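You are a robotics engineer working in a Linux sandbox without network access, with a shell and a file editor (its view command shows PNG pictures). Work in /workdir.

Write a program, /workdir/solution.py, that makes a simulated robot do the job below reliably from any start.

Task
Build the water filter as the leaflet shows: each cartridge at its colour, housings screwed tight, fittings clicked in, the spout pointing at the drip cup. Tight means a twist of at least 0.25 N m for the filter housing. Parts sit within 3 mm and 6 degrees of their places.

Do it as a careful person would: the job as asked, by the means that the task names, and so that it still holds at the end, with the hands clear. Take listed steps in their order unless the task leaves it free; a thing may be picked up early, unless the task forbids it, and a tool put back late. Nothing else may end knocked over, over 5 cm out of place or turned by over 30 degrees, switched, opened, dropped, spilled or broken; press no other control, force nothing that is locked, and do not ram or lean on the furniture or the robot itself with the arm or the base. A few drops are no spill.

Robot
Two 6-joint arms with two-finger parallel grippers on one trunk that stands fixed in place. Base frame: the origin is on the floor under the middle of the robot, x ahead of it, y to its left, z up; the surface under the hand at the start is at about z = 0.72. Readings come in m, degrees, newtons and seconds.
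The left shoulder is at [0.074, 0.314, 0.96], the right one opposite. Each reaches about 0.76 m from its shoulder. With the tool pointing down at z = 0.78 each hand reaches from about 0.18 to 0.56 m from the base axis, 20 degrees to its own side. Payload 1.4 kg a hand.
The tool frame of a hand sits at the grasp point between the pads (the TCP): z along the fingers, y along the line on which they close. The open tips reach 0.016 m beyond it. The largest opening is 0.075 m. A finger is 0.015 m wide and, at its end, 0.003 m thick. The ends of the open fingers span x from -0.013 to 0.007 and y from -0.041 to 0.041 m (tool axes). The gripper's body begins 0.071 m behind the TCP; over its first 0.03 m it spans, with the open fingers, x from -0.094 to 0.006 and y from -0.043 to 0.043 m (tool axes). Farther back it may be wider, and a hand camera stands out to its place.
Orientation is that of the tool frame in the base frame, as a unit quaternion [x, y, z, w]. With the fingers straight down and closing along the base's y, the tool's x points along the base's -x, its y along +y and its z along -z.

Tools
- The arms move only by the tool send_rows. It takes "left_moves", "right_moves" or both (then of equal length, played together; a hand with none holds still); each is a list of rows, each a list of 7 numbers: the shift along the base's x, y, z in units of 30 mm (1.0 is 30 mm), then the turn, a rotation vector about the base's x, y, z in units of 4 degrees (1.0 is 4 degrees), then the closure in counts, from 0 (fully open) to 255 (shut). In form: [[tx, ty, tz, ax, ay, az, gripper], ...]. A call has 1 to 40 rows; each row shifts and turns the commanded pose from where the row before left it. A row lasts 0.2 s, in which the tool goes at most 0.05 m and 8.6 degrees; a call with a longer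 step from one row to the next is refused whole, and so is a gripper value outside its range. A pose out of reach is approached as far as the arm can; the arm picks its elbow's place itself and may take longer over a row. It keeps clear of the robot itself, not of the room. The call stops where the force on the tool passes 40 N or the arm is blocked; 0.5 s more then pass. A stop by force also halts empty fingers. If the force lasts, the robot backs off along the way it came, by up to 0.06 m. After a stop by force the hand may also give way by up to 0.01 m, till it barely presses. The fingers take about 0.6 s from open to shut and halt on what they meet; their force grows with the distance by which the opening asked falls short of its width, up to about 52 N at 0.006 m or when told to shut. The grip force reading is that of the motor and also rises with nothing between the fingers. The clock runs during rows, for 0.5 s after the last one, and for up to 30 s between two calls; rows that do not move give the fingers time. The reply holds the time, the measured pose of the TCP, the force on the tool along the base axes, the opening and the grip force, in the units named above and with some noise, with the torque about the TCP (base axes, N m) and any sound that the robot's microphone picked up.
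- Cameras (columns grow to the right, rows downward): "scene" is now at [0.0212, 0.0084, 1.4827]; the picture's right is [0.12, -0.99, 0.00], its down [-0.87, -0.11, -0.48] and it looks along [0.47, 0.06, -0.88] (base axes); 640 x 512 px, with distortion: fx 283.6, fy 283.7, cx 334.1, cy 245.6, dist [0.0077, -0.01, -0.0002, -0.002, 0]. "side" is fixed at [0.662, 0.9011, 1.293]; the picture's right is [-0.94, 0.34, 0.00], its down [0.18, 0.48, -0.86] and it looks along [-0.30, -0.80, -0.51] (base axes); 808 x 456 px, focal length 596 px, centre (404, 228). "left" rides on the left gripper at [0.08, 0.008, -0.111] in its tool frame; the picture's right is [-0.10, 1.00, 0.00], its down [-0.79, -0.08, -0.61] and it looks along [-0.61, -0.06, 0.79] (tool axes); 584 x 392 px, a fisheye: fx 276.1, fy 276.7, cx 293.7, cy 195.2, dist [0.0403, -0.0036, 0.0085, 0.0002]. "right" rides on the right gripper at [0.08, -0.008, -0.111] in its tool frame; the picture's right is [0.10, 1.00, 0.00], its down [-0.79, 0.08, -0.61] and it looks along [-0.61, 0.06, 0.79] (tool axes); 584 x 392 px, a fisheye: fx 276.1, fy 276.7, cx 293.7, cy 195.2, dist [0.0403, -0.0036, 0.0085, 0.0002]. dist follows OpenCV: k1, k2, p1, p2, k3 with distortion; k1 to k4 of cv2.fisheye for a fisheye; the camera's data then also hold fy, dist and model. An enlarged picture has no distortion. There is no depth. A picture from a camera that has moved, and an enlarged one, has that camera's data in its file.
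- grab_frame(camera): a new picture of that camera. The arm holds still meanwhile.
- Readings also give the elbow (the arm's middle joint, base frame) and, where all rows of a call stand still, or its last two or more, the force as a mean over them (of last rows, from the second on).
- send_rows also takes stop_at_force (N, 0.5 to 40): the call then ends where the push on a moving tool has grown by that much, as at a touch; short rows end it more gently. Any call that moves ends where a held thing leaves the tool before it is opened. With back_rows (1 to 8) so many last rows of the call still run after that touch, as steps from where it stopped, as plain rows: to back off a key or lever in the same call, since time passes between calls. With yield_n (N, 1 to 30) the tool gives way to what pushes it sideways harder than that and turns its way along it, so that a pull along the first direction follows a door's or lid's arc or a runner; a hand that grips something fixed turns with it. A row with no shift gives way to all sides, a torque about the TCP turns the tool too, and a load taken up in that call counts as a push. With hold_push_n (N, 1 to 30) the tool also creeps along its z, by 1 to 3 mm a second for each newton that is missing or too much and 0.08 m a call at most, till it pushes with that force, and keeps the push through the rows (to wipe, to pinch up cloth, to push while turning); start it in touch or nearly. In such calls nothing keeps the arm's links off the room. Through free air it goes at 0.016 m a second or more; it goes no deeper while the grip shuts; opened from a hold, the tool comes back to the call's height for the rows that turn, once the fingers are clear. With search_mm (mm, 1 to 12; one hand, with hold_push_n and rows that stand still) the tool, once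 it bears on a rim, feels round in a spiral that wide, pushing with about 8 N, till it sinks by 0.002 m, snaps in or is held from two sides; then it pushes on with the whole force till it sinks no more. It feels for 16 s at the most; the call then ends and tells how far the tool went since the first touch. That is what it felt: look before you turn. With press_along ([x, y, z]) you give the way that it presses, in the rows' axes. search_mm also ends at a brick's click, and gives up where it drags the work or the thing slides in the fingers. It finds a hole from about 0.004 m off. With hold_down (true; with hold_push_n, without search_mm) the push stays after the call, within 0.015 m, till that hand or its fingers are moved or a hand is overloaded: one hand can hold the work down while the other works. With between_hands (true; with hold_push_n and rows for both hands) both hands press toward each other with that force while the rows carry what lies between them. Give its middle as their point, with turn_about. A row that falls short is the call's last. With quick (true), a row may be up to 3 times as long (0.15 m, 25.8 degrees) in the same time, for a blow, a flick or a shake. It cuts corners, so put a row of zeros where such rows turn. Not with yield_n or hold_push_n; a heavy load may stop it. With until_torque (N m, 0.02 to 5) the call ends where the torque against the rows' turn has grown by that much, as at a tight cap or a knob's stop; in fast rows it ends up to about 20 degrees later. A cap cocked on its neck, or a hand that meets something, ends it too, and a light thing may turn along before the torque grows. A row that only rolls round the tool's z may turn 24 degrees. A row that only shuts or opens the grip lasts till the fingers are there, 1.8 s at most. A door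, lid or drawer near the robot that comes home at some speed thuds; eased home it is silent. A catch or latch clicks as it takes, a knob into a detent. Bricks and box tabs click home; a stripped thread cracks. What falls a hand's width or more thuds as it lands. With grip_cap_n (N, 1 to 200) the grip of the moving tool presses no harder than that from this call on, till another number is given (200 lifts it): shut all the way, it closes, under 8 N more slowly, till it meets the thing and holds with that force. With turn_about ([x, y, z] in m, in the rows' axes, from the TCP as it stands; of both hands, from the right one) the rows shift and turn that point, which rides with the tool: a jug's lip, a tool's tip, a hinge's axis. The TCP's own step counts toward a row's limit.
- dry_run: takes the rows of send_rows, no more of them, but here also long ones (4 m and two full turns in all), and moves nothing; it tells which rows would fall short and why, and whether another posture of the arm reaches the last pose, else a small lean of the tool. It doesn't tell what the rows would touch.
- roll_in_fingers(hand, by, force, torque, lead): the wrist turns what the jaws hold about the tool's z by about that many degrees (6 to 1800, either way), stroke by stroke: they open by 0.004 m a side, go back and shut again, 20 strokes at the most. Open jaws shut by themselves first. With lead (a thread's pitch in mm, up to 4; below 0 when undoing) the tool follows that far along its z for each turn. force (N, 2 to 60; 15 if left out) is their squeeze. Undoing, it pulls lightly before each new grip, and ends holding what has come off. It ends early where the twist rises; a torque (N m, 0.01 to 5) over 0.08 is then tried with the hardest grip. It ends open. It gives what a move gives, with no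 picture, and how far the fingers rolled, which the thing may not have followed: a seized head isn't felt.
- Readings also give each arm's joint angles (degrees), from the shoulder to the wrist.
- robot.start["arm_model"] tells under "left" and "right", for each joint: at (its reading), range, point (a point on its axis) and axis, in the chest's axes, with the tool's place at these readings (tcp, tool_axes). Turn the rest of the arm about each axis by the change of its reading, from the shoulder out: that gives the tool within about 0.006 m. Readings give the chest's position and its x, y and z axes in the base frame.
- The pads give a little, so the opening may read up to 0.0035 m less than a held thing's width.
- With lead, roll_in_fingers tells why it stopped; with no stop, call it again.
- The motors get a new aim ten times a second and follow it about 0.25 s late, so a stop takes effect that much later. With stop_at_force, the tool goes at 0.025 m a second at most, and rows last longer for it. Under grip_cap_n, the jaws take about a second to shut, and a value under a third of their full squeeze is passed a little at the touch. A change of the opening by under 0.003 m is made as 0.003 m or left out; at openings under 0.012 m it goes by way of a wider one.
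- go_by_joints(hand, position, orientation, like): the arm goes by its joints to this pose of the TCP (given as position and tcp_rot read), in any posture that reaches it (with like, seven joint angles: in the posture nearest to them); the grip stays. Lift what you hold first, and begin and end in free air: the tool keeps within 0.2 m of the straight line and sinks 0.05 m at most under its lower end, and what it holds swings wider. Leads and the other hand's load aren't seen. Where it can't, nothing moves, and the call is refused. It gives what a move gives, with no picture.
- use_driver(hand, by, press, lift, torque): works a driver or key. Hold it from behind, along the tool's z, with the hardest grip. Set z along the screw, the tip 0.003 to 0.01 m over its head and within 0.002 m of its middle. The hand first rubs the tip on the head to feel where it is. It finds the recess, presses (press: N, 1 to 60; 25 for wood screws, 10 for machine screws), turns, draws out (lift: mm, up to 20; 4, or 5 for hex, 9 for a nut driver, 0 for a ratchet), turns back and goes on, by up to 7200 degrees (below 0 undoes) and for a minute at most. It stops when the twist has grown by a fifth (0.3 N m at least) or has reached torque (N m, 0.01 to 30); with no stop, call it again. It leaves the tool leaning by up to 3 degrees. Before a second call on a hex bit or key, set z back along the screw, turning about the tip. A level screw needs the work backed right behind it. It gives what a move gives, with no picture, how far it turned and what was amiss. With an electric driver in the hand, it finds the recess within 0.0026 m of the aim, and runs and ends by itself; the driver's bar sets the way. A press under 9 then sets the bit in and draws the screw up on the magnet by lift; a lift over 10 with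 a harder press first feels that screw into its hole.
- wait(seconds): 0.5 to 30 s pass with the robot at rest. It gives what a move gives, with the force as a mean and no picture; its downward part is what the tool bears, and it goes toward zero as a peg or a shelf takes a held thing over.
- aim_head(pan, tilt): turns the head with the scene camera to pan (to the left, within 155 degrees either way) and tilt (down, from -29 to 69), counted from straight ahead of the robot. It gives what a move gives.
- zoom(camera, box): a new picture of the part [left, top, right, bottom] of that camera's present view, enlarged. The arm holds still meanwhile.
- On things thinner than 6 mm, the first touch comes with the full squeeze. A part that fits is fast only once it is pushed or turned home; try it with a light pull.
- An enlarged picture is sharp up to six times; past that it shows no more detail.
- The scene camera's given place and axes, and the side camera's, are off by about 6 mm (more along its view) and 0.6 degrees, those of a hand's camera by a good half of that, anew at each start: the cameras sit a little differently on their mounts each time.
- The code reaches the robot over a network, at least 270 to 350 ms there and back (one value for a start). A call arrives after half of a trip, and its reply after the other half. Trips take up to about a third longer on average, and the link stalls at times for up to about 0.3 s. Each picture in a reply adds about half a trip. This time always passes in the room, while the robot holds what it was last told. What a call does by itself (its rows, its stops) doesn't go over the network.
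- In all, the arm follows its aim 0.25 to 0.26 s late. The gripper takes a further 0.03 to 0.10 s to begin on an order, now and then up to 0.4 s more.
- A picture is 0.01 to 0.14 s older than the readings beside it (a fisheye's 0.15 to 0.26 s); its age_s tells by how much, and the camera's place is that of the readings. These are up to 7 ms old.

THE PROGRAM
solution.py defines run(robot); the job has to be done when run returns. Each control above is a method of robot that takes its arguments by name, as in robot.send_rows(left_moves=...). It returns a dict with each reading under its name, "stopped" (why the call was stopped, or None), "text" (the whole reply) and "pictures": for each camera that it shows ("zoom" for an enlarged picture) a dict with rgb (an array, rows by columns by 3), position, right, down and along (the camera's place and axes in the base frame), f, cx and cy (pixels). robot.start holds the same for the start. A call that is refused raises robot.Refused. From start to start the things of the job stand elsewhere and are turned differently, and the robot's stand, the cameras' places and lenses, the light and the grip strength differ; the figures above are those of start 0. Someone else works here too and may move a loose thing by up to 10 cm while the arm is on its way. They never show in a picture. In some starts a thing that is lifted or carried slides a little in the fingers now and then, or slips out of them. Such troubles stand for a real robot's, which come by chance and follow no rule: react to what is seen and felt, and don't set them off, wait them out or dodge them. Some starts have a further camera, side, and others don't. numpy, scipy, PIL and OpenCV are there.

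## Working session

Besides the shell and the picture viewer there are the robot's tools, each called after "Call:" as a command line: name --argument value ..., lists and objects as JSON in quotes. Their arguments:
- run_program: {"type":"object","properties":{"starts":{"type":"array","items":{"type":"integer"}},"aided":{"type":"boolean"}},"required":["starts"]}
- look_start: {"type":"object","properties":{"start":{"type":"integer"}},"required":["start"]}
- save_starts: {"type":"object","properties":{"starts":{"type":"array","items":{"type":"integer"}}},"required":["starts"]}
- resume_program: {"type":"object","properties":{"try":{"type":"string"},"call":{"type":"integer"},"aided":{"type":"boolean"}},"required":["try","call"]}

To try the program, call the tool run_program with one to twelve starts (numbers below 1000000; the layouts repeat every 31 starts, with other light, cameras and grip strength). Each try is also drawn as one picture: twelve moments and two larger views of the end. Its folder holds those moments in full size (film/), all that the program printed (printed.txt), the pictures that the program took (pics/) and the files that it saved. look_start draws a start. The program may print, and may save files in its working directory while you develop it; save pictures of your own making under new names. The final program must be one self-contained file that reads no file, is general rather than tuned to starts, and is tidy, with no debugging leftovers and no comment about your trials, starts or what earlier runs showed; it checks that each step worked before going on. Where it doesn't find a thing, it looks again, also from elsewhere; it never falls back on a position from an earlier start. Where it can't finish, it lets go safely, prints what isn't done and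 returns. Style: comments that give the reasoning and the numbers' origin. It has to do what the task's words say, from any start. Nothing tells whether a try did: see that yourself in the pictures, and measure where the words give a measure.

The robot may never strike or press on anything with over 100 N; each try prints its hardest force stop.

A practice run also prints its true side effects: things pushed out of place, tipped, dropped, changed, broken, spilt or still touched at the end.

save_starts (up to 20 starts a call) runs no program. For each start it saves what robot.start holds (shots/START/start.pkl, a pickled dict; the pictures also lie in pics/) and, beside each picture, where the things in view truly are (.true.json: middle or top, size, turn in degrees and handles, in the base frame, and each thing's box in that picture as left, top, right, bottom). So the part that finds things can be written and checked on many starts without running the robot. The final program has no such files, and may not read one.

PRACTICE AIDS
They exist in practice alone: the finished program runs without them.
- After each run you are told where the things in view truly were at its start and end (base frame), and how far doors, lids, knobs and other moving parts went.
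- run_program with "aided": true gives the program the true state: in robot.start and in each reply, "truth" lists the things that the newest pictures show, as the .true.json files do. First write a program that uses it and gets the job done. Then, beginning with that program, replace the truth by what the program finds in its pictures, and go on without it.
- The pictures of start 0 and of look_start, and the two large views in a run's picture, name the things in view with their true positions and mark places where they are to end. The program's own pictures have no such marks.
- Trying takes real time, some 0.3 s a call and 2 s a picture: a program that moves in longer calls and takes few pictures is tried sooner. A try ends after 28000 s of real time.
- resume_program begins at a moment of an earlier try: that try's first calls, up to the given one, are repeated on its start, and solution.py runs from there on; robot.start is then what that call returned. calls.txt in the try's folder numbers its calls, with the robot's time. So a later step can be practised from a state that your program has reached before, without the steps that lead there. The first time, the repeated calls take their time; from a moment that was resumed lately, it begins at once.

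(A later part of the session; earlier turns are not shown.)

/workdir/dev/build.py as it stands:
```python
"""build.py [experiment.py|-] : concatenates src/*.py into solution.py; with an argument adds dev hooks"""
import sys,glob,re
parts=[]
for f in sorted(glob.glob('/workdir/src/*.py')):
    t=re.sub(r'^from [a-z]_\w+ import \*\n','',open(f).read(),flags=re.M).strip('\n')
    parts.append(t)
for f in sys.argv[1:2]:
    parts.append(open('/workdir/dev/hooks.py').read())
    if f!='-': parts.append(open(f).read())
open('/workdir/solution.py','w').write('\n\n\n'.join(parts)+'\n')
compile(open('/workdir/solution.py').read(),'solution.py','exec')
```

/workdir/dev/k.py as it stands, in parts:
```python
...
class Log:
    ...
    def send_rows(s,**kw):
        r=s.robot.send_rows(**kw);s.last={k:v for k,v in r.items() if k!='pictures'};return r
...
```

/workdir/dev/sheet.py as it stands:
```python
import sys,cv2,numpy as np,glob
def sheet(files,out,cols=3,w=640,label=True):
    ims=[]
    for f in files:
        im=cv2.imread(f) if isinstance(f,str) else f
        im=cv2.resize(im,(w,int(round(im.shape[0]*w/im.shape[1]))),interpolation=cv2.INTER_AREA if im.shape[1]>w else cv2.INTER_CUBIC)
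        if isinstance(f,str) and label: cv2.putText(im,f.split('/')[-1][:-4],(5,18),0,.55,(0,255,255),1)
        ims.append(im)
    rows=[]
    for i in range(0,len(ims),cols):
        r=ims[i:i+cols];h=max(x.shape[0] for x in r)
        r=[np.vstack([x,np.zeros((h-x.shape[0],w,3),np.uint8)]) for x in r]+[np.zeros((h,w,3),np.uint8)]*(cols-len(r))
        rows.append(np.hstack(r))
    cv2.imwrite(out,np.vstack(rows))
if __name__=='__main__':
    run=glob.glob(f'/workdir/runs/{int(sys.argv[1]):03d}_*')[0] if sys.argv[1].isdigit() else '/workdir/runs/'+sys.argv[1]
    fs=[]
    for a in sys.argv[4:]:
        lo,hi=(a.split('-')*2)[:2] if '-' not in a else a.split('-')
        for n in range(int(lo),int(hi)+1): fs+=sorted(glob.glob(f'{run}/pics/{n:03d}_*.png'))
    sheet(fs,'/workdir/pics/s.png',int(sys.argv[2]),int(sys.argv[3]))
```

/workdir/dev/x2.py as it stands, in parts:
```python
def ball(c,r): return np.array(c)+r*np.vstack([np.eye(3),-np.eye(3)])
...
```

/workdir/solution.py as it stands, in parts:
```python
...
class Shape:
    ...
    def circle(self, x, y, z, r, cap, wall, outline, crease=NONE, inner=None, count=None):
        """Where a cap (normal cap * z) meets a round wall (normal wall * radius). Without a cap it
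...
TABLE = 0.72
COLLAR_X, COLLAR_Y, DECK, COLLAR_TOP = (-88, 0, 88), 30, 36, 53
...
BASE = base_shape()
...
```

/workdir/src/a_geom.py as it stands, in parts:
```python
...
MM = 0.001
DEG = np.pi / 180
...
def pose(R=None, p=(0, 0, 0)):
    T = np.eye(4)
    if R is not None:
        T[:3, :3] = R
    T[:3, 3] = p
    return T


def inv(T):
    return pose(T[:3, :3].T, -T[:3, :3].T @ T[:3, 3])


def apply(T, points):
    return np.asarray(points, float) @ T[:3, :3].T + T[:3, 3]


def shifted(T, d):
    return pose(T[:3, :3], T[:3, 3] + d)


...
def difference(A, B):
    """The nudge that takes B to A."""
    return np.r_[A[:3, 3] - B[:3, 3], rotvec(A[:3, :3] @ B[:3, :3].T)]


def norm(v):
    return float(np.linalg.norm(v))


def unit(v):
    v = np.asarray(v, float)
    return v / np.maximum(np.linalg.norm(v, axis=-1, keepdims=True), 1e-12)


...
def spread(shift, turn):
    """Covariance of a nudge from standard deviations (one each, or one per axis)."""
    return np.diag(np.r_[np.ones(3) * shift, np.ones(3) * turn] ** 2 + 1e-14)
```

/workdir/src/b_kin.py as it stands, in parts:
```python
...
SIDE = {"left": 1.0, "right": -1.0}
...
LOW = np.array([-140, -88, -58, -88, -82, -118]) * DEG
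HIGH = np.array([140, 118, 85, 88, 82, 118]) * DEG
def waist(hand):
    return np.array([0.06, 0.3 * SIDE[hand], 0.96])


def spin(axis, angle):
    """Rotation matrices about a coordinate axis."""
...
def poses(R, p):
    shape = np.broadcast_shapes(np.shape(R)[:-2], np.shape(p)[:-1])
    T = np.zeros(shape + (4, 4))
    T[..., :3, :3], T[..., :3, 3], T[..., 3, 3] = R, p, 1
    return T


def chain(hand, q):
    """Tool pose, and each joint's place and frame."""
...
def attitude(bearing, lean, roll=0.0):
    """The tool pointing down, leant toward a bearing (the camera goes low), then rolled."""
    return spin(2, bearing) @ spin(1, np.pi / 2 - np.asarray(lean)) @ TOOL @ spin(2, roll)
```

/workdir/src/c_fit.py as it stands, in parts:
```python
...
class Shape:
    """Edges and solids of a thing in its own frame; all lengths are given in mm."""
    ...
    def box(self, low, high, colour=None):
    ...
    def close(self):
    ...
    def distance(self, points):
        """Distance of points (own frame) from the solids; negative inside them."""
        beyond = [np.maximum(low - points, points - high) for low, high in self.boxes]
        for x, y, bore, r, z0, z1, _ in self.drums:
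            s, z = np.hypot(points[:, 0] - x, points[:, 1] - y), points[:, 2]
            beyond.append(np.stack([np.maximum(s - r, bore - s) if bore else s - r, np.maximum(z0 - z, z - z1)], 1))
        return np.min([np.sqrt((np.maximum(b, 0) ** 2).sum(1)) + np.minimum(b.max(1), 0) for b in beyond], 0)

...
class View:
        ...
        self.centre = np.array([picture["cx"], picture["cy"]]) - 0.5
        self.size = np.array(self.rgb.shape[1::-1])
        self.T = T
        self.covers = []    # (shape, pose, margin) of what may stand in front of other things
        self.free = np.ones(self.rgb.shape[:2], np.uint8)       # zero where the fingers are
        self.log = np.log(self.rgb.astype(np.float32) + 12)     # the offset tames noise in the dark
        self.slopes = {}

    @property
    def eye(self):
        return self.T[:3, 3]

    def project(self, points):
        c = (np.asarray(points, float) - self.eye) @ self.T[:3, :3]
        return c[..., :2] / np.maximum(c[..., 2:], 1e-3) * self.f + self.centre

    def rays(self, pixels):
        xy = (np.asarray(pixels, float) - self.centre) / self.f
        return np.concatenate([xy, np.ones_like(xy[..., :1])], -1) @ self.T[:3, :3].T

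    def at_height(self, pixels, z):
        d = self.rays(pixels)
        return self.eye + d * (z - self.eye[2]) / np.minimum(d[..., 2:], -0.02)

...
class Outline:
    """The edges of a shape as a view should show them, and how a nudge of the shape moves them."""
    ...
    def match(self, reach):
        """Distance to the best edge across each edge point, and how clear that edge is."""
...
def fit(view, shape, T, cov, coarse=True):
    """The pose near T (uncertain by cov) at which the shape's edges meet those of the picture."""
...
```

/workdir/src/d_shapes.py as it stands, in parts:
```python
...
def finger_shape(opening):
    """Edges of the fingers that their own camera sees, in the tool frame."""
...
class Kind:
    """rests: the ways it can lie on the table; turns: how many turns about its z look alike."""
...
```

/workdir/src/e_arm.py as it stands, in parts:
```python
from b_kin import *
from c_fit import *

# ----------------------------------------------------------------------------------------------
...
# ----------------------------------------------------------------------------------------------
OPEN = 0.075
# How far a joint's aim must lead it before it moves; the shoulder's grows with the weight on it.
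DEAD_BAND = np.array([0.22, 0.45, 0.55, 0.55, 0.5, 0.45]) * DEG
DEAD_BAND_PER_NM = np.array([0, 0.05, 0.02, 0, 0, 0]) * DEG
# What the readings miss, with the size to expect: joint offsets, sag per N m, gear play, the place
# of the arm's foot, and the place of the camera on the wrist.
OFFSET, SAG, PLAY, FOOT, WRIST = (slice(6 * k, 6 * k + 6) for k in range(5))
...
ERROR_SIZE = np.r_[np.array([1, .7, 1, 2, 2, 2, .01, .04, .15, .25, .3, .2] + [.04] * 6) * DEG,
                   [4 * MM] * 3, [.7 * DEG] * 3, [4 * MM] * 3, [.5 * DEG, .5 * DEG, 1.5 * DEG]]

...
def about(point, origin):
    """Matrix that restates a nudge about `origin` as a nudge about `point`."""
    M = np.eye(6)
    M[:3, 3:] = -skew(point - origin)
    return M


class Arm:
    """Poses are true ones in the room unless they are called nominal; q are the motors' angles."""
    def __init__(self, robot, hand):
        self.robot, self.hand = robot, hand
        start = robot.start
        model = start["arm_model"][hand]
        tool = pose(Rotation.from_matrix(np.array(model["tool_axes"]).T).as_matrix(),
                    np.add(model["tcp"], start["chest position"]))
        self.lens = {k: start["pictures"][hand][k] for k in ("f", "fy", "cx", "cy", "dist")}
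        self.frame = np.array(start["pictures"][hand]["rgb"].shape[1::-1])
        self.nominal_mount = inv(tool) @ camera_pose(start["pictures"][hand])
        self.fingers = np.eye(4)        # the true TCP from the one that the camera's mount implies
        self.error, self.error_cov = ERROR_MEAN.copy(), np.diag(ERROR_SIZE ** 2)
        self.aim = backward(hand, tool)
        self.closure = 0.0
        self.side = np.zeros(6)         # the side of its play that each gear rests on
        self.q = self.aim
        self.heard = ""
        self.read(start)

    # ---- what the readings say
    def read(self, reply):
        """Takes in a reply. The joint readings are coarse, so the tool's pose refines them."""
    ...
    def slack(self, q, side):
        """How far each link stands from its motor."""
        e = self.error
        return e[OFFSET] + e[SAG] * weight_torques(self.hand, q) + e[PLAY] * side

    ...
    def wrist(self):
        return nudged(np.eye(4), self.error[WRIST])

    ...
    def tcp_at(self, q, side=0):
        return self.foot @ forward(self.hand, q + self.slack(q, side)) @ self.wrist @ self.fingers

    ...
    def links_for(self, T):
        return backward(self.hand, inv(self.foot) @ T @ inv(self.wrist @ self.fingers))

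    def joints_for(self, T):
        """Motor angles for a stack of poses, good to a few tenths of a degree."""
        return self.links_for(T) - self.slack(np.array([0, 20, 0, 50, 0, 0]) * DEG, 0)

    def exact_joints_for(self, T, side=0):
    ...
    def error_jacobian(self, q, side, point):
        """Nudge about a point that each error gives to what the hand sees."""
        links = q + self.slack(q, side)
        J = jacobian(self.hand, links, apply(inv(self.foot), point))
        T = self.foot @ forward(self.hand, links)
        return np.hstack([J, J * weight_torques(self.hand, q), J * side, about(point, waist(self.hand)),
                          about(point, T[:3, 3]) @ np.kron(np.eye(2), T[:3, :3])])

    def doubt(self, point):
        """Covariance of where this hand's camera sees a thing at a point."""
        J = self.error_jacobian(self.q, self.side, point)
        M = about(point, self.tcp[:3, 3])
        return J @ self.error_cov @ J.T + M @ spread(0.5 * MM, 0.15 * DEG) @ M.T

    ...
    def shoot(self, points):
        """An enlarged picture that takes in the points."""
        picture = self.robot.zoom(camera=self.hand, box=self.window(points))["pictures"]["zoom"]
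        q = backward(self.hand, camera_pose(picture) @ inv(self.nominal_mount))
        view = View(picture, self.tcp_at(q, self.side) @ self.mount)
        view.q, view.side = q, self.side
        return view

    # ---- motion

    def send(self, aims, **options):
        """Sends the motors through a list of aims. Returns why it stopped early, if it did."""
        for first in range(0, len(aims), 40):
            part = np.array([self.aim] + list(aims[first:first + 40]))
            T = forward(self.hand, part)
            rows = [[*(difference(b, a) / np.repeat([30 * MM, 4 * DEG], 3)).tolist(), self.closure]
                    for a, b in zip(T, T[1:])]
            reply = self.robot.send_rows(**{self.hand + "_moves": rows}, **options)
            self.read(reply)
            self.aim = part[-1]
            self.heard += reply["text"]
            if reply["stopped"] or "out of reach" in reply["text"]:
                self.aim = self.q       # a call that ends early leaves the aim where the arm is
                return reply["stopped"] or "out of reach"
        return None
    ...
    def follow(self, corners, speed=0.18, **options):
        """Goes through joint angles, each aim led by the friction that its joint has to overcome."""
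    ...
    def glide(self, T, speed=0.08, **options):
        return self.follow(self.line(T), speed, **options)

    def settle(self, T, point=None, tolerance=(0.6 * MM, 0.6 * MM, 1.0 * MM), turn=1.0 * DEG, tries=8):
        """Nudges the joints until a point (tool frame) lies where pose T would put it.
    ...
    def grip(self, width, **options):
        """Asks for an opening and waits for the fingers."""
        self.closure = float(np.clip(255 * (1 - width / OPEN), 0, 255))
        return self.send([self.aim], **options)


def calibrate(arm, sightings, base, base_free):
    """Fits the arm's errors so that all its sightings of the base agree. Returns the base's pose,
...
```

```bash
cd /workdir && python3 - <<'E'
s=open('src/e_arm.py').read()
s=s.replace('''from b_kin import *
from c_fit import *
''','''from d_shapes import *
''')
s=s.replace('''# of the arm's foot, and the place of the camera on the wrist.''','''# of the arm's foot, and the place of the hand on the wrist.''')
s=s.replace('''[4 * MM] * 3, [.7 * DEG] * 3, [4 * MM] * 3, [.5 * DEG, .5 * DEG, 1.5 * DEG]]''','''[4 * MM] * 3, [.7 * DEG] * 3, [.7 * MM] * 3, [.3 * DEG] * 3]''')
s=s.replace('''        self.fingers = np.eye(4)        # the true TCP from the one that the camera's mount implies
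''','''        self.mount = self.nominal_mount         # the camera in the tool frame
''')
s=s.replace('''    @property
    def mount(self):
        """The camera in the frame of the true TCP."""
        return inv(self.fingers) @ self.nominal_mount

''','')
s=s.replace(" @ self.wrist @ self.fingers"," @ self.wrist").replace("inv(self.wrist @ self.fingers)","inv(self.wrist)")
s=s.replace('''        view.q, view.side = q, self.side
        return view
''','''        view.q, view.side = q, self.side
        for k in (1, -1):
            corners = (FINGER * [1, k, 1] + Y * k * self.opening / 2 / MM) * MM
            pixels = view.project(apply(view.T @ inv(self.mount), corners))
            cv2.fillConvexPoly(view.free, cv2.convexHull(pixels.astype(np.int32)), 0)
        view.free = cv2.erode(view.free, np.ones((7, 7), np.uint8))
        return view

    def find_fingers(self):
        """Where the camera sits on the hand, from a picture of the open fingers."""
        view = self.shoot(apply(self.tcp, [[0, -.065, -.03], [0, .065, -.03], [0, 0, .025]]))
        view.free[:] = 1
        tcp = view.T @ inv(self.nominal_mount)
        M = about(tcp[:3, 3], view.eye)
        found = fit(view, finger_shape(self.opening), tcp, M @ spread(3.5 * MM, 0.4 * DEG) @ M.T)
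        if found.support > 0.75:
            self.mount = inv(found.T) @ view.T
        return found.support > 0.75
''')
s=s.replace('''OPEN = 0.075
''','''OPEN = 0.075
# Corners of a finger (tool frame, mm, y from its pad), to blank it out of pictures.
FINGER = np.array([[6, 0, 17], [-8, 0, 17], [6, 4, 17], [-8, 4, 17], [-39, 0, -19], [9, 0, -54], [9, 21, -44],
                   [-60, 0, -40], [-50, 20, -42]])
''')
open('src/e_arm.py','w').write(s)
E
cat > src/f_world.py <<'E'
from e_arm import *
from scipy.sparse.csgraph import dijkstra

# ----------------------------------------------------------------------------------------------
# What stands where, and ways for an arm that keep clear of it
# ----------------------------------------------------------------------------------------------
# The hand as balls (tool frame, mm): centre, radius, and the gap to other things at which it starts
# to feel cramped. Fingertips are placed by sight; the body's shape and place are known less well.
FINGER_BALLS = np.array([[x, y, z, r, margin] for z, xs, y, r, margin in (
    (14.5, (-5.5, 3.5), 1.5, 1.5, 2), (6, (-12, -4, 4), 2.2, 2.2, 2.5), (-6, (-22, -10, 3), 4, 4, 3),
    (-21, (-33, -16, 1), 7, 7, 4), (-38, (-48, -26, -4), 12, 12, 5), (-57, (-84, -58, -32, -6), 14, 14, 6))
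    for x in xs])
BODY_BALLS = np.array([[x, y, -72, 17, 7] for x in (-80, -45, -10) for y in (-31, 0, 31)]
                      + [[-44, 0, z, 31, 9] for z in (-105, -135, -165)]
                      + [[-84, 0, -97, 18, 9], [-100, 0, -170, 37, 10], [5, 0, -127, 15, 8], [38, 0, -127, 14, 8],
                         [83, -9, -124, 24, 8], [83, 9, -124, 24, 8]])
# Balls of 40 mm along the links, as shares of the way from one joint to the next.
LINK_BALLS = [(1, 0.6), (2, 0), (2, 0.25), (2, 0.5), (2, 0.75), (3, 0), (3, 0.6)]
RADII, MARGINS = np.r_[FINGER_BALLS, FINGER_BALLS, BODY_BALLS, [[0, 0, 0, 40, 12]] * len(LINK_BALLS)][:, 3:].T * MM
FAR = 0.08      # gaps wider than this are all the same


def balls(arm, q, opening):
    """The tool's poses and the centres of the arm's balls for a stack of motor angles."""
    T, places, _ = chain(arm.hand, q + arm.usual_slack)
    finger = FINGER_BALLS[:, :3] * MM + Y * np.broadcast_to(opening, len(q))[:, None, None] / 2
    body = np.broadcast_to(BODY_BALLS[:, :3] * MM, (len(q), len(BODY_BALLS), 3))
    hand = np.concatenate([finger, finger * [1, -1, 1], body], 1) @ T[:, :3, :3].transpose(0, 2, 1)
    links = np.stack([places[:, j] + share * (places[:, j + 1] - places[:, j]) for j, share in LINK_BALLS], 1)
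    return arm.foot @ T, apply(arm.foot, np.concatenate([hand + T[:, None, :3, 3], links], 1))


def joint_room(q):
    """How far the joints are from the ends of their ranges; negative if out of reach."""
    return np.nan_to_num(np.minimum(q - LOW, HIGH - q), nan=-1.0).min(-1)


class Thing:
    def __init__(self, kind, T):
        self.kind, self.shape, self.T = kind, kind.shape, T

    @property
    def centre(self):
        return apply(self.T, self.shape.centre)

    @property
    def corners(self):
        return apply(self.T, self.shape.corners)


def obstacle(low, high, T=np.eye(4)):
    """A plain box (m)."""
    shape = Shape()
    shape.box(np.divide(low, MM), np.divide(high, MM))
    return Thing(Kind("obstacle", shape.close(), []), T)


class World:
    def __init__(self):
        self.things = []
        self.room = [obstacle((-1, -1, 0), (2, 2, TABLE)), obstacle((-0.1, -0.45, 0.79), (0.165, 0.45, 0.845))]
        # Each arm waits folded up on its own side while the other works.
        self.idle = {hand: obstacle((0, 0.31 * -s - 0.08, 1.0), (0.33, 0.31 * -s + 0.08, 1.4))
                     for hand, s in SIDE.items()}

    def distances(self, points, things):
        flat = points.reshape(-1, 3)
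        nearest = np.full(len(flat), FAR)
        x, y, z = np.ascontiguousarray(flat.T)
        for thing in things:
            corners = thing.corners
            low, high = corners.min(0) - FAR, corners.max(0) + FAR
            near = np.flatnonzero((z < high[2]) & (x > low[0]) & (x < high[0]) & (y > low[1]) & (y < high[1]))
            if len(near):
                nearest[near] = np.minimum(nearest[near], thing.shape.distance(apply(inv(thing.T), flat[near])))
        return nearest.reshape(points.shape[:-1])

    def ease(self, arm, q, opening):
        """Gaps round the arm and what it holds, in units of the gap that feels cramped: one row for
        each posture, one column for each ball."""
        T, centres = balls(arm, q, opening)
        things = [t for t in self.things if t is not arm.held] + self.room + [self.idle[arm.hand]]
        ease = (self.distances(centres, things) - RADII) / MARGINS
        if arm.held is None:
            return ease
        skin = arm.held.shape.skin
        skin = apply(arm.in_hand, skin[::len(skin) // 60 + 1, :3])
        load = self.distances(skin @ T[:, :3, :3].transpose(0, 2, 1) + T[:, None, :3, 3], things)
        return np.hstack([ease, load / (7 * MM)])

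    def stance_costs(self, arm, T, opening, rise):
        """How awkward it is to bring the hand straight down by `rise` to each of a stack of poses."""
        opening, rise = np.broadcast_to(opening, len(T)), np.broadcast_to(rise, len(T))
        q = np.stack([arm.joints_for(poses(T[:, :3, :3], T[:, :3, 3] + Z * share * rise[:, None]))
                      for share in (0, 0.5, 1)])
        room = joint_room(q).min(0)
        cost = np.where(room > 1.5 * DEG, np.exp(-np.maximum(room, 0) / (7 * DEG)), np.inf)
        tips = np.r_[MARGINS < 3.5 * MM]
        for level, weight in zip(q, (1, 0.3, 0.3)):
            live = np.flatnonzero(np.isfinite(cost))
            if len(live):
                ease = self.ease(arm, level[live], opening[live])[:, :len(tips)]
                tip, body = ease[:, tips].min(1), ease[:, ~tips].min(1)
                cost[live] += np.where((tip > 0) & (body > 0.3), weight * (np.exp(-tip) + 3 * np.exp(-body)), np.inf)
        return cost

    def route(self, arm, goal):
        """Joint angles that lead to the goal, one straight leg after another; None if none is found.

        The legs of a random road map are checked only when the shortest way wants them."""
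        draw = np.random.default_rng(1)
        levers = np.array([0.45, 0.45, 0.4, 0.25, 0.2, 0.1])
        ends = np.array([arm.q, goal])
        tight = self.ease(arm, ends, arm.opening).min(1)

        def leg_cost(a, b):
            span = norm((nodes[a] - nodes[b]) * levers)
            along = np.linspace(0, 1, int(span / 0.012) + 3)
            ease = self.ease(arm, nodes[a] + along[:, None] * (nodes[b] - nodes[a]), arm.opening).min(1)
            # A moving arm strays from its path, so it needs wide gaps, save where it starts and ends.
            needed = np.full(len(along), 1.6)
            for end, way in ((a, along), (b, 1 - along)):
                if end < 2:
                    needed = np.minimum(needed, tight[end] - 0.3 + way * span / 0.03)
            return np.inf if np.any(ease < needed) else 0.1 + span * (1 + 20 * np.exp(-ease).mean())

        for count in (20, 60, 150):
            raised = [arm.joints_for(shifted(T, Z * up - back * unit((T[:3, 3] - waist(arm.hand)) * [1, 1, 0])))
                      for T in map(arm.tcp_at, ends) for up in (0.04, 0.09, 0.15) for back in (0, 0.4 * up, up)]
            blend = ends[0] + draw.uniform(0, 1, (8 * count, 1)) * (ends[1] - ends[0])
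            blend += draw.normal([0, -10, 0, 0, 0, 0], np.sqrt(count) * np.array([3, 4, 4, 4, 3, 3]), blend.shape) * DEG
            nodes = np.vstack([raised, blend])
            nodes = nodes[joint_room(nodes) > 2 * DEG]
            nodes = np.vstack([ends, nodes[self.ease(arm, nodes, arm.opening).min(1) > 2.2][:count + 18]])
            costs = 0.1 + np.linalg.norm((nodes[:, None] - nodes) * levers, axis=2)
            checked = set()
            while len(checked) < 400:
                total, before = dijkstra(np.where(np.isfinite(costs), costs, 0), indices=1, return_predecessors=True)
                if not np.isfinite(total[0]):
                    break
                path = [0]
                while path[-1] != 1:
                    path.append(before[path[-1]])
                fresh = [leg for leg in zip(path, path[1:]) if frozenset(leg) not in checked]
                if not fresh:
                    return nodes[path[1:]]
                for a, b in fresh:
                    checked.add(frozenset((a, b)))
                    costs[a, b] = costs[b, a] = leg_cost(a, b)
        return None
E
python3 - <<'E'
s=open('/workdir/src/e_arm.py').read()
s=s.replace('''    def joints_for(self, T):
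        """Motor angles for a stack of poses, good to a few tenths of a degree."""
        return self.links_for(T) - self.slack(np.array([0, 20, 0, 50, 0, 0]) * DEG, 0)
''','''    @property
    def usual_slack(self):
        return self.slack(np.array([0, 20, 0, 50, 0, 0]) * DEG, 0)

    def joints_for(self, T):
        """Motor angles for a stack of poses, good to a few tenths of a degree."""
        return self.links_for(T) - self.usual_slack
''')
s=s.replace('''        self.heard = ""
''','''        self.heard = ""
        self.held, self.in_hand = None, np.eye(4)       # the thing in the fingers, in the tool frame
''')
open('/workdir/src/e_arm.py','w').write(s)
E
cat runs/012_start0/calls.txt | head -8 | cut -c1-200; python3 - <<'E'
import pickle
L=pickle.load(open('/workdir/runs/012_start0/log.pkl','rb'))
for t in L['truth']: print(t['name'],t['centre'],t['yaw'],t['tilt'],end='; ')
print(L['truth'][0].keys())
E
```

```text
1 2.7 s send_rows
2 5.5 s send_rows
3 8.8 s send_rows
4 9.1 s zoom
5 12.3 s send_rows
6 12.7 s zoom
7 16.3 s send_rows
8 16.6 s zoom
water filter base [0.483, 0.079, 0.75] -94.0 0; seal ring [0.312, 0.158, 0.734] -81.0 0; sediment cartridge [0.304, 0.233, 0.777] 176.0 0; spacer disc [0.322, -0.364, 0.725] -51.0 0; seal ring [0.326, 0.071, 0.734] -81.0 0; carbon cartridge [0.484, 0.269, 0.777] -87.0 0; spacer disc [0.408, -0.328, 0.725] 30.0 0; seal ring [0.339, -0.015, 0.734] -81.0 0; ceramic cartridge [0.578, 0.317, 0.777] 89.0 0; spacer disc [0.502, -0.12, 0.725] 43.0 0; drip cup [0.264, -0.138, 0.73] -113.0 0; drip grid [0.282, 0.417, 0.733] 81.0 0; filter housing [0.355, 0.361, 0.785] -84.0 0; filter housing [0.463, 0.343, 0.785] -71.0 0; filter housing [0.663, 0.407, 0.748] -4.0 91; inlet nipple [0.606, -0.161, 0.73] 82.0 90; dict_keys(['name',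 'centre', 'size', 'yaw', 'tilt', 'foot_top_z'])
```

```bash
cd /workdir && cat > src/h_hands.py <<'E'
from f_world import *

# ----------------------------------------------------------------------------------------------
# Looking, picking up and putting down
# ----------------------------------------------------------------------------------------------
SPARE = 14 * MM     # the fingers come and go this much wider than the thing


class Trouble(Exception):
    """A step did not work; the thing is looked for and the step tried again."""


def note(*words):
    pass


class Hands:
    def __init__(self, robot):
        self.robot = robot
        self.arms = {hand: Arm(robot, hand) for hand in SIDE}
        self.world = World()
        self.base = None
        self.mounted = []       # things that ride on the base
        self.active = None

    # ---- moving

    def go(self, arm, q, speed=0.2):
        if self.active not in (None, arm):
            self.park(self.active)
        self.active = arm
        legs = self.world.route(arm, q)
        if legs is None:
            raise Trouble("no free way")
        for leg in legs:
            stopped = arm.follow([leg], speed)
            if stopped:
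                raise Trouble(stopped)

    def park(self, arm):
        self.go(arm, arm.joints_for(pose(attitude(0, 25 * DEG), [0.25, 0.3 * SIDE[arm.hand], 1.03])))
        self.active = None

    def lower(self, arm, T, point=None, step=25 * MM):
        """Down to a pose in steps, each of which takes out what the one before strayed sideways."""
        point = np.zeros(3) if point is None else point
        drop = (apply(arm.tcp, point) - apply(T, point))[2]
        count = max(1, int(np.ceil(drop / step)))
        for k in reversed(range(count)):
            stopped = arm.glide(shifted(T, Z * drop * k / count), 0.06)
            if stopped:
                raise Trouble(stopped)

    def lift(self, arm, rise):
        while joint_room(arm.joints_for(shifted(arm.tcp, Z * rise))) < 0 < rise:
            rise -= 5 * MM
        stopped = arm.glide(shifted(arm.tcp, Z * rise), 0.06)
        if stopped:
            raise Trouble(stopped)

    # ---- looking

    def shoot(self, arm, points):
        view = arm.shoot(points)
        if arm.held:
            arm.held.T = view.T @ inv(arm.mount) @ arm.in_hand
        return view

    def locate(self, view, thing, cov, T=None):
        """Fits a thing in a view, leaving out the edges that other things hide."""
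        view.covers = [(t.shape, t.T, 1.5 * MM) for t in self.world.things + self.world.screens if t is not thing]
        return fit(view, thing.shape, thing.T if T is None else T, cov)

    def see_base(self, arm, view):
        """Places the base, and what rides on it, as this hand sees it now."""
        cov = arm.doubt(self.base.T[:3, 3]) + spread([2 * MM, 2 * MM, MM], [0, 0, DEG])
        found = self.locate(view, self.base, cov)
        note("base", found, self.base.T)
        if found.support < 0.5:
            raise Trouble("the base is not where it was")
        change = found.T @ inv(self.base.T)
        for thing in [self.base] + self.mounted:
            thing.T = change @ thing.T

    def see_held(self, arm, view):
        """Measures how the thing sits in the fingers: it may have slid or tipped between the pads."""
        thing, tcp = arm.held, view.T @ inv(arm.mount)
        M = about(thing.T[:3, 3], apply(tcp, TIP)) @ np.kron(np.eye(2), tcp[:3, :3])
        found = self.locate(view, thing, M @ spread(np.array([3, 0.7, 3]) * MM, np.array([1, 4, 1]) * DEG) @ M.T)
        note("held", found, thing.T)
        if found.support < 0.45:
            raise Trouble("it is not seen in the fingers")
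        thing.T, arm.in_hand = found.T, inv(tcp) @ found.T

    # ---- choosing grips

    def rise_for(self, thing, T, tcp):
        """How far the hand has to come down from above: fingertips and thing clear of each other."""
        top = apply(T, thing.shape.corners)[:, 2].max()
        return np.maximum(top + 25 * MM - tcp[..., 2, 3], 35 * MM)

    def grip_costs(self, arm, thing, T, rise=0.0, allowed=True):
        """For each grip of a thing at pose T: what its best turn costs, and which turn that is."""
        kind, before = thing.kind, thing.T
        costs = np.full((len(kind.grips), len(kind.turns)), np.inf)
        chosen = np.flatnonzero(np.broadcast_to(allowed, len(costs)))
        if len(chosen):
            tcp = (T @ kind.turns @ np.array([kind.grips[k].T for k in chosen])[:, None]).reshape(-1, 4, 4)
            opening = np.repeat([min(kind.grips[k].width + SPARE, OPEN) for k in chosen], len(kind.turns))
            thing.T = T
            costs[chosen] = self.world.stance_costs(
                arm, tcp, opening, np.maximum(self.rise_for(thing, T, tcp), rise)).reshape(len(chosen), -1)
            thing.T = before
        return costs.min(1), costs.argmin(1)

    def direct_plan(self, thing, T, rise):
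        """The cheapest (cost, arm, grip, turn) that takes a thing from where it is to pose T."""
        plans = []
        for arm in self.arms.values():
            here, turn = self.grip_costs(arm, thing, thing.T)
            cost = here + self.grip_costs(arm, thing, T, rise, np.isfinite(here))[0]
            cost += [grip.cost for grip in thing.kind.grips]
            k = int(np.argmin(cost))
            plans.append((cost[k], arm, thing.kind.grips[k], turn[k]))
        return min(plans, key=lambda plan: plan[0])

    # ---- picking up and bringing

    def pick(self, arm, thing, grip, turn):
        relative = thing.kind.turns[turn] @ grip.T
        rise = self.rise_for(thing, thing.T, thing.T @ relative)
        self.go(arm, arm.joints_for(shifted(thing.T @ relative, Z * rise)))
        arm.grip(min(grip.width + SPARE, OPEN))
        view = self.shoot(arm, thing.centre + 1.25 * (thing.corners - thing.centre))
        found = self.locate(view, thing, arm.doubt(thing.T[:3, 3]) + spread([4 * MM, 4 * MM, MM], [DEG, DEG, 4 * DEG]))
        note("pick", found, thing.T)
        if found.support < 0.5:
            raise Trouble("it is not where it was")
        thing.T = found.T
        goal = thing.T @ relative
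        arm.glide(shifted(goal, Z * rise))
        self.lower(arm, shifted(goal, Z * 6 * MM))
        arm.settle(goal, TIP, (0.8 * MM,) * 3)
        arm.grip(0, grip_cap_n=thing.kind.squeeze)
        note("grip", arm.opening / MM, arm.squeeze, difference(arm.tcp, goal))
        if not -6 * MM < arm.opening - grip.width < 3 * MM:
            raise Trouble("the fingers did not close on it")
        arm.held, arm.in_hand = thing, inv(arm.tcp) @ thing.T
        self.width = grip.width
        self.lift(arm, 40 * MM)

    def bring(self, arm, T, rise):
        """Carries the held thing to `rise` above pose T. Returns the turn about its z that suits best."""
        thing = arm.held
        tcp = T @ thing.kind.turns @ inv(arm.in_hand)
        arm.held, thing.T = None, T
        costs = self.world.stance_costs(arm, tcp, min(self.width + SPARE, OPEN), rise)
        arm.held = thing
        k = int(np.argmin(costs))
        if not np.isfinite(costs[k]):
            raise Trouble("it can't be put there with this grip")
        self.go(arm, arm.joints_for(shifted(tcp[k], Z * rise)), 0.15)
        return thing.kind.turns[k]

    def let_go(self, arm):
        thing, arm.held = arm.held, None
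        thing.T = arm.tcp @ arm.in_hand
        arm.grip(min(self.width + SPARE, OPEN))
        self.lift(arm, self.rise_for(thing, thing.T, arm.tcp))
E
python3 - <<'E'
s=open('/workdir/src/f_world.py').read()
s=s.replace('''        self.things = []
''','''        self.things = []
        self.screens = []       # parts of the room that can hide things
''')
s=s.replace("+ self.room + [self.idle","+ self.room + self.screens + [self.idle")
open('/workdir/src/f_world.py','w').write(s)
E
cat > dev/hooks.py <<'E'
import pickle, time, os, sys, glob, traceback
np.set_printoptions(precision=2, suppress=True, linewidth=200)
cv2.setNumThreads(1)
U6=np.repeat([MM,DEG],3)
def dump(name,obj): pickle.dump(obj,open(name+'.pkl','wb'))
def pack(view): return dict(pic=dict(rgb=view.rgb,f=view.f,cx=view.centre[0]+.5,cy=view.centre[1]+.5),T=view.T)
class Spy:
    calls=0;t=0;log=[];pics=0
    def __init__(s,robot): s._r=robot;s.start=robot.start;s.Refused=robot.Refused
    def __getattr__(s,n):
        f=getattr(s._r,n)
        def g(**k):
            r=f(**k);Spy.calls+=1;Spy.t=r.get('time_s',Spy.t)
            if n=='send_rows' and (r['stopped'] or 'out of reach' in r['text'] or 'sound' in r or 'heard' in r['text']):
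                note('REPLY',r['stopped'],{a:b for a,b in r.items() if not a.startswith(('left_','right_','chest','head','time','text','pictures','stopped','truth'))})
            return r
        return g
def note(*w):
    w=list(w)
    if len(w)>2 and isinstance(w[1],Fit):
        f=w[1];w[1:3]=['sup %.2f n %d sh %.2f'%(f.support,f.count,f.share),difference(f.T,w[2])/U6]
    w=[round(float(x),2) if isinstance(x,(float,np.floating)) else x for x in w]
    if w[0]=='grip': w[-1]=w[-1]/U6
    print('#%d %.0fs'%(Spy.calls,Spy.t),*w,file=open('notes.txt','a'))
_read=Arm.read
def _r(self,reply):
    _read(self,reply);self.reply=reply
Arm.read=_r
_send=Arm.send
def _s(self,aims,**k):
    r=_send(self,aims,**k);Spy.log.append((Spy.calls,self.hand,self.aim,self.q,self.force,self.torque,self.opening,self.squeeze));return r
Arm.send=_s
_locate=Hands.locate
def _l(self,view,thing,cov,T=None):
    f=_locate(self,view,thing,cov,T)
    if not hasattr(view,'marked'): view.marked=view.rgb[...,::-1].copy();view.marked[view.free==0]//=2;view.call=Spy.calls
    o=Outline(view,thing.shape,f.T,most=1000)
    if o.count:
        gap,clear=o.match(2*o.grain)
        for u,g,c in zip(o.pixels,gap,clear): cv2.circle(view.marked,tuple((u*16).astype(int).tolist()),16,(0,255,0) if abs(g)<1.2*o.grain and c>.25 else (255,0,255),-1,cv2.LINE_AA,4)
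    os.makedirs('fits',exist_ok=True);cv2.imwrite('fits/%04d.jpg'%view.call,view.marked)
    return f
Hands.locate=_l
class _P(pickle.Pickler):
    def persistent_id(s,o):
        if isinstance(o,Spy): return 'robot'
        if isinstance(o,Kind) and o.name in KINDS_BY_NAME: return 'K'+o.name
        if isinstance(o,Shape):
            for k in KINDS_BY_NAME.values():
                if k.shape is o: return 'S'+k.name
        if isinstance(o,type) and o.__name__ in globals() and globals()[o.__name__] is o and o.__module__==Arm.__module__: return 'C'+o.__name__
KINDS_BY_NAME={k.name:k for k in [v for v in list(globals().values()) if isinstance(v,Kind)]+CARTRIDGES}
def checkpoint(job,tag):
    for a in job.arms.values(): a.reply=None;a.heard=''
    with open('ck_%s.pkl'%tag,'wb') as f: _P(f).dump((Spy.calls,job))
    print('checkpoint',tag,'call',Spy.calls)
def restore(robot,path):
    class U(pickle.Unpickler):
        def persistent_load(s,p): return robot if p=='robot' else globals()[p[1:]] if p[0]=='C' else KINDS_BY_NAME[p[1:]] if p[0]=='K' else KINDS_BY_NAME[p[1:]].shape
    Spy.calls,job=U(open(glob.glob('/workdir/runs/'+path)[0],'rb')).load();return job
E
cat > dev/aid.py <<'E'
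def candidates(arm,B,n,rng,far=.45,zs=(.95,1.03),box=((.2,.48),(-.08,.3))):
    h=arm.hand;s=SIDE[h];cand=[]
    for _ in range(40):
        N=2000
        p=np.stack([rng.uniform(*box[0],N),rng.uniform(*box[1],N)*s,rng.uniform(*zs,N)],1);d=p-waist(h)
        T=poses(attitude(np.arctan2(d[:,1],d[:,0])+rng.uniform(-70,70,N)*DEG,rng.uniform(-15,50,N)*DEG,rng.uniform(-70,70,N)*DEG),p);q=arm.joints_for(T)
        C=T@arm.mount;c=np.einsum('nji,nj->ni',C[:,:3,:3],B-C[:,:3,3]);_,pl,_=chain(h,np.nan_to_num(q))
        ok=np.all(q>LOW+6*DEG,1)&np.all(q<HIGH-6*DEG,1)&(c[:,2]>0)&(abs(c[:,0]/c[:,2])<.6)&(c[:,1]/c[:,2]>-.9)&(c[:,1]/c[:,2]<-.25)&(C[:,2,3]>.94)&(np.linalg.norm(c,axis=1)<far)&(pl[:,4,1]>-.34)&(C[:,1,3]>-.38)
        cand+=list(q[ok])
        if len(cand)>n: break
    return cand[:n]
def aided_start(robot):
    job=Hands(robot);W=job.world;truth=robot.start['truth']
    up=lambda x,y,z,yaw=0: pose(spin(2,yaw*DEG),[x,y,z])
    for t in truth:
        k=[k for n,k in KINDS_BY_NAME.items() if n in t['name']][0];x,y,z=t['centre']
        if t['tilt']>30:
            R=spin(2,(t['yaw']-90*(k is NIPPLE))*DEG)@spin(1,np.pi/2);T=pose(R,np.array([x,y,z])-R@[0,0,.012 if k is NIPPLE else .065])
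        else: T=up(x,y,TABLE,t['yaw'])@k.rests[0]
        W.things.append(Thing(k,T))
    job.base=W.things[0]
    W.things+=[Thing(RACK,up(.326,.071,TABLE,-81)),Thing(BLOCK,up(.422,-.229,TABLE,-.6)),Thing(SPOUT,up(.422,-.228,TABLE+.0255,89.6))]
    R=spin(2,-104*DEG)@spin(1,np.pi/2);W.things.append(Thing(KNOB,pose(R,np.array([.576,-.246,.734])-R@[0,0,.012])))
    W.room+=[obstacle((-1,-1,0),(2,-.47,2)),obstacle((.78,-1,0),(2,2,2)),obstacle((.3,.48,0),(.6,.9,.80))]
    W.screens=[obstacle((0,-.215,0),(.02,.215,.305),pose(spin(1,28*DEG),[.605,.03,TABLE])),obstacle((0,-.215,0),(.02,.215,.305),pose(spin(1,28*DEG),[.605,.69,TABLE]))]
    base=job.base.T;B=base[:3,3]+[0,0,.03];corners=apply(base,[[x,y,.03] for x in (-.16,.16) for y in (-.1,.1)])
    for h,arm in job.arms.items(): arm.follow([arm.joints_for(pose(attitude(0,25*DEG),[.25,.3*SIDE[h],1.03]))])
    for h,arm in job.arms.items():
        print('fingers',arm.find_fingers())
        S=[];rng=np.random.default_rng(1);cand=candidates(arm,B,150,rng)
        Js=[arm.error_jacobian(q,np.zeros(6),B)/np.r_[[.6*MM]*3,[.15*DEG]*3][:,None]*ERROR_SIZE for q in cand];H=np.eye(30);chosen=[]
        for _ in range(8):
            k=int(np.argmax([np.linalg.slogdet(H+J.T@J)[1] for J in Js]));H+=Js[k].T@Js[k];chosen.append(cand[k])
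        while chosen:
            q=chosen.pop(int(np.argmin([norm(c-arm.q) for c in chosen])))
            arm.follow([q],.25)
            v=arm.shoot(corners);f=fit(v,BASE.shape,base,arm.doubt(base[:3,3])*2);note('cal',f,base)
            if f.support>.6: S.append((v.q,v.side,inv(v.T)@f.T,f.cov));calibrate(arm,S,base,False)
        job.park(arm)
    return job
E
cat > dev/x3.py <<'E'
exec(open('/workdir/dev/aid.py').read())
def run(robot):
    robot=Spy(robot);job=aided_start(robot);checkpoint(job,'cal')
    ring=[t for t in job.world.things if t.kind is RING][0]
    seat=pose(None,np.array([COLLAR_X[0],COLLAR_Y,DECK])*MM)
    t0=time.time();cost,arm,grip,turn=job.direct_plan(ring,job.base.T@seat,.045);print(cost,arm.hand,RING.grips.index(grip),turn,time.time()-t0)
    job.pick(arm,ring,grip,turn)
    v=job.shoot(arm,ring.centre+1.25*(arm.tcp@arm.in_hand@np.c_[ring.shape.corners,np.ones(8)].T).T[:,:3]-1.25*ring.centre);job.see_held(arm,v)
    print(arm.reply['text'])
    checkpoint(job,'ring');dump('spy',Spy.log)
E
python3 dev/build.py dev/x3.py
```

```text
(no output)
```

Call:
run_program --starts '[0]' --aided true

```text
start 0: the program crashed; ended at 93 s after 50 calls; force stops 0; side effects: filter seal is still touched; picture: runs/013_start0/film.png
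truly, at the start (base frame, m): water filter base middle [0.483, 0.079, 0.75], turned -94.0 degrees; seal ring middle [0.312, 0.158, 0.734], turned -81.0 degrees; sediment cartridge middle [0.304, 0.233, 0.777], turned 176.0 degrees; spacer disc middle [0.322, -0.364, 0.725], turned -51.0 degrees; seal ring middle [0.326, 0.071, 0.734], turned -81.0 degrees; carbon cartridge middle [0.484, 0.269, 0.777], turned -87.0 degrees; spacer disc middle [0.408, -0.328, 0.725], turned 30.0 degrees; seal ring middle [0.339, -0.015, 0.734], turned -81.0 degrees; ceramic cartridge middle [0.578, 0.317, 0.777], turned 89.0 degrees; spacer disc middle [0.502, -0.12, 0.725], turned 43.0 degrees; drip cup middle [0.264, -0.138, 0.73], turned -113.0 degrees; drip grid middle [0.282, 0.417, 0.733], turned 81.0 degrees; filter housing middle [0.355, 0.361, 0.785], turned -84.0 degrees; filter housing middle [0.463, 0.343, 0.785], turned -71.0 degrees; filter housing middle [0.663, 0.407, 0.748], turned -4.0 degrees; inlet nipple middle [0.606, -0.161, 0.73], turned 82.0 degrees
truly, at the end (base frame, m): water filter base middle [0.483, 0.079, 0.75], turned -94.0 degrees; seal ring middle [0.315, 0.16, 0.734], turned -78.0 degrees; sediment cartridge middle [0.304, 0.233, 0.777], turned 176.0 degrees; spacer disc middle [0.322, -0.364, 0.725], turned -51.0 degrees; seal ring middle [0.325, 0.072, 0.734], turned -81.0 degrees; carbon cartridge middle [0.484, 0.269, 0.777], turned -87.0 degrees; spacer disc middle [0.408, -0.328, 0.725], turned 30.0 degrees; seal ring middle [0.339, -0.015, 0.734], turned -81.0 degrees; ceramic cartridge middle [0.578, 0.317, 0.777], turned 89.0 degrees; spacer disc middle [0.502, -0.12, 0.725], turned 43.0 degrees; drip cup middle [0.264, -0.138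, 0.73], turned -113.0 degrees; drip grid middle [0.282, 0.417, 0.733], turned 81.0 degrees; filter housing middle [0.355, 0.361, 0.785], turned -84.0 degrees; filter housing middle [0.463, 0.343, 0.785], turned -71.0 degrees; filter housing middle [0.663, 0.407, 0.748], turned -4.0 degrees; inlet nipple middle [0.606, -0.161, 0.73], turned 82.0 degrees
fingers True
fingers True
checkpoint cal call 38
inf left 0 33 0.035954952239990234
Traceback (most recent call last):
  File "solution.py", line 1439, in run
    job.pick(arm,ring,grip,turn)
    ~~~~~~~~^^^^^^^^^^^^^^^^^^^^
  File "solution.py", line 1345, in pick
    raise Trouble("the fingers did not close on it")
<run_path>.Trouble: the fingers did not close on it
```

```bash
cd /workdir && cat > dev/off.py <<'E'
"offline: from off import *  -> names of solution.py; job=restore(None,'013_start0/ck_cal.pkl')"
import sys;sys.path[:0]=['/workdir/dev']
exec(compile(open('/workdir/solution.py').read(),'solution.py','exec'),globals())
from sheet import sheet
def note(*w):
    w=list(w)
    if len(w)>2 and isinstance(w[1],Fit):
        f=w[1];w[1:3]=['sup %.2f n %d sh %.2f'%(f.support,f.count,f.share),difference(f.T,w[2])/U6]
    print(*w)
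E
cat runs/013_start0/notes.txt | tail -12; python3 - <<'E'
import sys;sys.path[:0]=['/workdir/dev']
from off import *
job=restore(None,'013_start0/ck_cal.pkl')
ring=[t for t in job.world.things if t.kind is RING][0]
seat=pose(None,np.array([COLLAR_X[0],COLLAR_Y,DECK])*MM)
for a in job.arms.values():
    print(job.grip_costs(a,ring,ring.T));print(job.grip_costs(a,ring,job.base.T@seat,.045)); print(job.grip_costs(a,ring,shifted(job.base.T@seat,Z*.003),.045))
E
```

```text
#17 31s cal sup 0.93 n 362 sh 0.84 [-0.7   0.68 -0.31  0.1  -0.02 -0.  ]
#19 36s cal sup 0.95 n 465 sh 1.00 [-0.07  0.67 -0.17  0.08  0.1   0.11]
#23 42s cal sup 0.94 n 457 sh 1.00 [ -2.24  -6.56 -11.37  -1.43  -2.34   2.75]
#25 46s cal sup 0.94 n 363 sh 0.84 [0.77 6.57 3.94 0.57 0.04 0.13]
#27 49s cal sup 0.90 n 456 sh 1.00 [ 1.17 -2.21  0.31 -0.26  0.05  0.04]
#29 54s cal sup 0.94 n 432 sh 1.00 [-0.5   0.56 -0.25 -0.04 -0.03  0.06]
#31 56s cal sup 0.93 n 444 sh 0.98 [ 0.72 -0.22 -0.05  0.05 -0.09 -0.13]
#33 60s cal sup 0.93 n 461 sh 1.00 [-0.87 -0.75 -1.92 -0.12  0.23 -0.04]
#35 66s cal sup 0.96 n 433 sh 1.00 [ 0.69  0.19  0.7   0.1   0.01 -0.03]
#37 69s cal sup 0.96 n 462 sh 1.00 [-0.91  0.16 -0.49 -0.06  0.12  0.12]
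#41 81s pick sup 1.00 n 116 sh 0.87 [-0.51 -0.32  0.42  0.09  0.25  0.  ]
#50 93s grip 35.2 1.2 [ 1.29 -1.44  1.21 -0.16 -0.38  0.02]
(array([0.21, 0.21, 0.22, 0.27, 0.61, 1.46, 0.61, 1.15,  inf]), array([33, 33,  4,  3,  2, 15, 14, 13,  0]))
(array([inf, inf, inf, inf, inf, inf, inf, inf, inf]), array([0, 0, 0, 0, 0, 0, 0, 0, 0]))
(array([0.66, 0.58, 0.64, 0.59, 0.55, 0.54, 0.54, 0.55, 0.88]), array([35, 34, 35,  9,  8,  7, 11, 10, 10]))
(array([0.28, 0.31, 0.4 ,  inf, 1.64, 0.22, 0.22, 0.55,  inf]), array([ 3,  3,  3,  0, 19, 17, 15, 15,  0]))
(array([inf, inf, inf, inf, inf, inf, inf, inf, inf]), array([0, 0, 0, 0, 0, 0, 0, 0, 0]))
(array([ inf,  inf,  inf,  inf,  inf,  inf, 1.32, 0.7 , 0.98]), array([ 0,  0,  0,  0,  0,  0, 14, 11, 10]))
```

```bash
cd /workdir && ls runs/013_start0/film/ && cat > dev/x4.py <<'E'
def run(robot):
    robot=Spy(robot);job=restore(robot,'013_start0/ck_cal.pkl');arm=job.arms['left'];arm.read(robot.start);arm.aim=arm.q;arm.closure=255
    v=arm.shoot(apply(arm.tcp,[[0,-.06,0],[0,.06,0],[0,0,.06]]))
    r=robot.zoom(camera='scene',box=[270,250,330,298])
    r=robot.send_rows(left_moves=[[0,0,0,0,0,0,0]]);print(r['text'])
    v=arm.shoot(apply(arm.tcp,[[0,-.06,0],[0,.06,0],[0,0,.06]]))
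E
python3 dev/build.py dev/x4.py
```

```text
00_0s.png
01_6s.png
02_20s.png
03_28s.png
04_36s.png
05_42s.png
06_56s.png
07_66s.png
08_75s.png
09_81s.png
10_93s.png
11_93s.png
```

Call:
resume_program --try "013_start0" --call 50

```text
start 0: the program ran to its end; ended at 96 s after 4 calls; force stops 0; side effects: none; picture: runs/014_start0/film.png
truly, at the start (base frame, m): water filter base middle [0.483, 0.079, 0.75], turned -94.0 degrees; seal ring middle [0.312, 0.158, 0.734], turned -81.0 degrees; sediment cartridge middle [0.304, 0.233, 0.777], turned 176.0 degrees; spacer disc middle [0.322, -0.364, 0.725], turned -51.0 degrees; seal ring middle [0.326, 0.071, 0.734], turned -81.0 degrees; carbon cartridge middle [0.484, 0.269, 0.777], turned -87.0 degrees; spacer disc middle [0.408, -0.328, 0.725], turned 30.0 degrees; seal ring middle [0.339, -0.015, 0.734], turned -81.0 degrees; ceramic cartridge middle [0.578, 0.317, 0.777], turned 89.0 degrees; spacer disc middle [0.502, -0.12, 0.725], turned 43.0 degrees; drip cup middle [0.264, -0.138, 0.73], turned -113.0 degrees; drip grid middle [0.282, 0.417, 0.733], turned 81.0 degrees; filter housing middle [0.355, 0.361, 0.785], turned -84.0 degrees; filter housing middle [0.463, 0.343, 0.785], turned -71.0 degrees; filter housing middle [0.663, 0.407, 0.748], turned -4.0 degrees; inlet nipple middle [0.606, -0.161, 0.73], turned 82.0 degrees
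truly, at the end (base frame, m): water filter base middle [0.483, 0.079, 0.75], turned -94.0 degrees; seal ring middle [0.314, 0.161, 0.734], turned -78.0 degrees; sediment cartridge middle [0.304, 0.233, 0.777], turned 176.0 degrees; spacer disc middle [0.322, -0.364, 0.725], turned -51.0 degrees; seal ring middle [0.325, 0.072, 0.734], turned -81.0 degrees; carbon cartridge middle [0.484, 0.269, 0.777], turned -87.0 degrees; spacer disc middle [0.408, -0.328, 0.725], turned 30.0 degrees; seal ring middle [0.339, -0.015, 0.734], turned -81.0 degrees; ceramic cartridge middle [0.578, 0.317, 0.777], turned 89.0 degrees; spacer disc middle [0.502, -0.12, 0.725], turned 43.0 degrees; drip cup middle [0.264, -0.138, 0.73], turned -113.0 degrees; drip grid middle [0.282, 0.417, 0.733], turned 81.0 degrees; filter housing middle [0.355, 0.361, 0.785], turned -84.0 degrees; filter housing middle [0.463, 0.343, 0.785], turned -71.0 degrees; filter housing middle [0.663, 0.407, 0.748], turned -4.0 degrees; inlet nipple middle [0.606, -0.161, 0.73], turned 82.0 degrees
time_s: 95.5
left_position: [0.3029, 0.1452, 0.746]
left_tcp_rot: [0.814, 0.562, 0.125, -0.07]
left_force: [0.0, 1.4, -1.1]
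left_mean force: [-0.19, 0.76, -1.31]
left_ft_torque: [-0.03, -0.01, 0.03]
left_opening: 0.075
left_finger_force: 0.1
left_joint angles: [48.8, 36.5, 0.0, 121.9, 28.1, 105.2, -61.0]
left_elbow: [0.1771, 0.1671, 1.172]
right_position: [0.2474, -0.3022, 1.0335]
right_tcp_rot: [-0.029, 0.973, -0.015, 0.229]
right_force: [0.4, 0.0, -1.2]
right_mean force: [0.17, 0.13, -1.57]
right_ft_torque: [0.06, -0.09, 0.08]
right_opening: 0.075
right_finger_force: 0.0
right_joint angles: [1.3, -31.6, 0.0, 116.0, 69.1, 91.6, -2.4]
right_elbow: [-0.058, -0.3029, 1.185]
left joints allow a turn about the tool's z of: [50.0, -190.0]
chest position: [-0.0, 0.0, 0.96]
chest axes: [[1.0, 0.0, 0.0], [0.0, 1.0, 0.0], [0.0, 0.0, 1.0]]
head pan, tilt: [7.2, 61.5]
```

```bash
cd /workdir && ls runs/014_start0/pics; python3 - <<'E'
import sys,glob;sys.path[:0]=['/workdir/dev']
from sheet import *
sheet(sorted(glob.glob('/workdir/runs/014_start0/pics/*zoom.png'))[-3:]+sorted(glob.glob('/workdir/runs/013_start0/fits/*.jpg'))[-1:],'/workdir/pics/s.png',4,400)
E
```

```text
065_zoom.json
065_zoom.png
066_zoom.json
066_zoom.png
068_zoom.json
068_zoom.png
```

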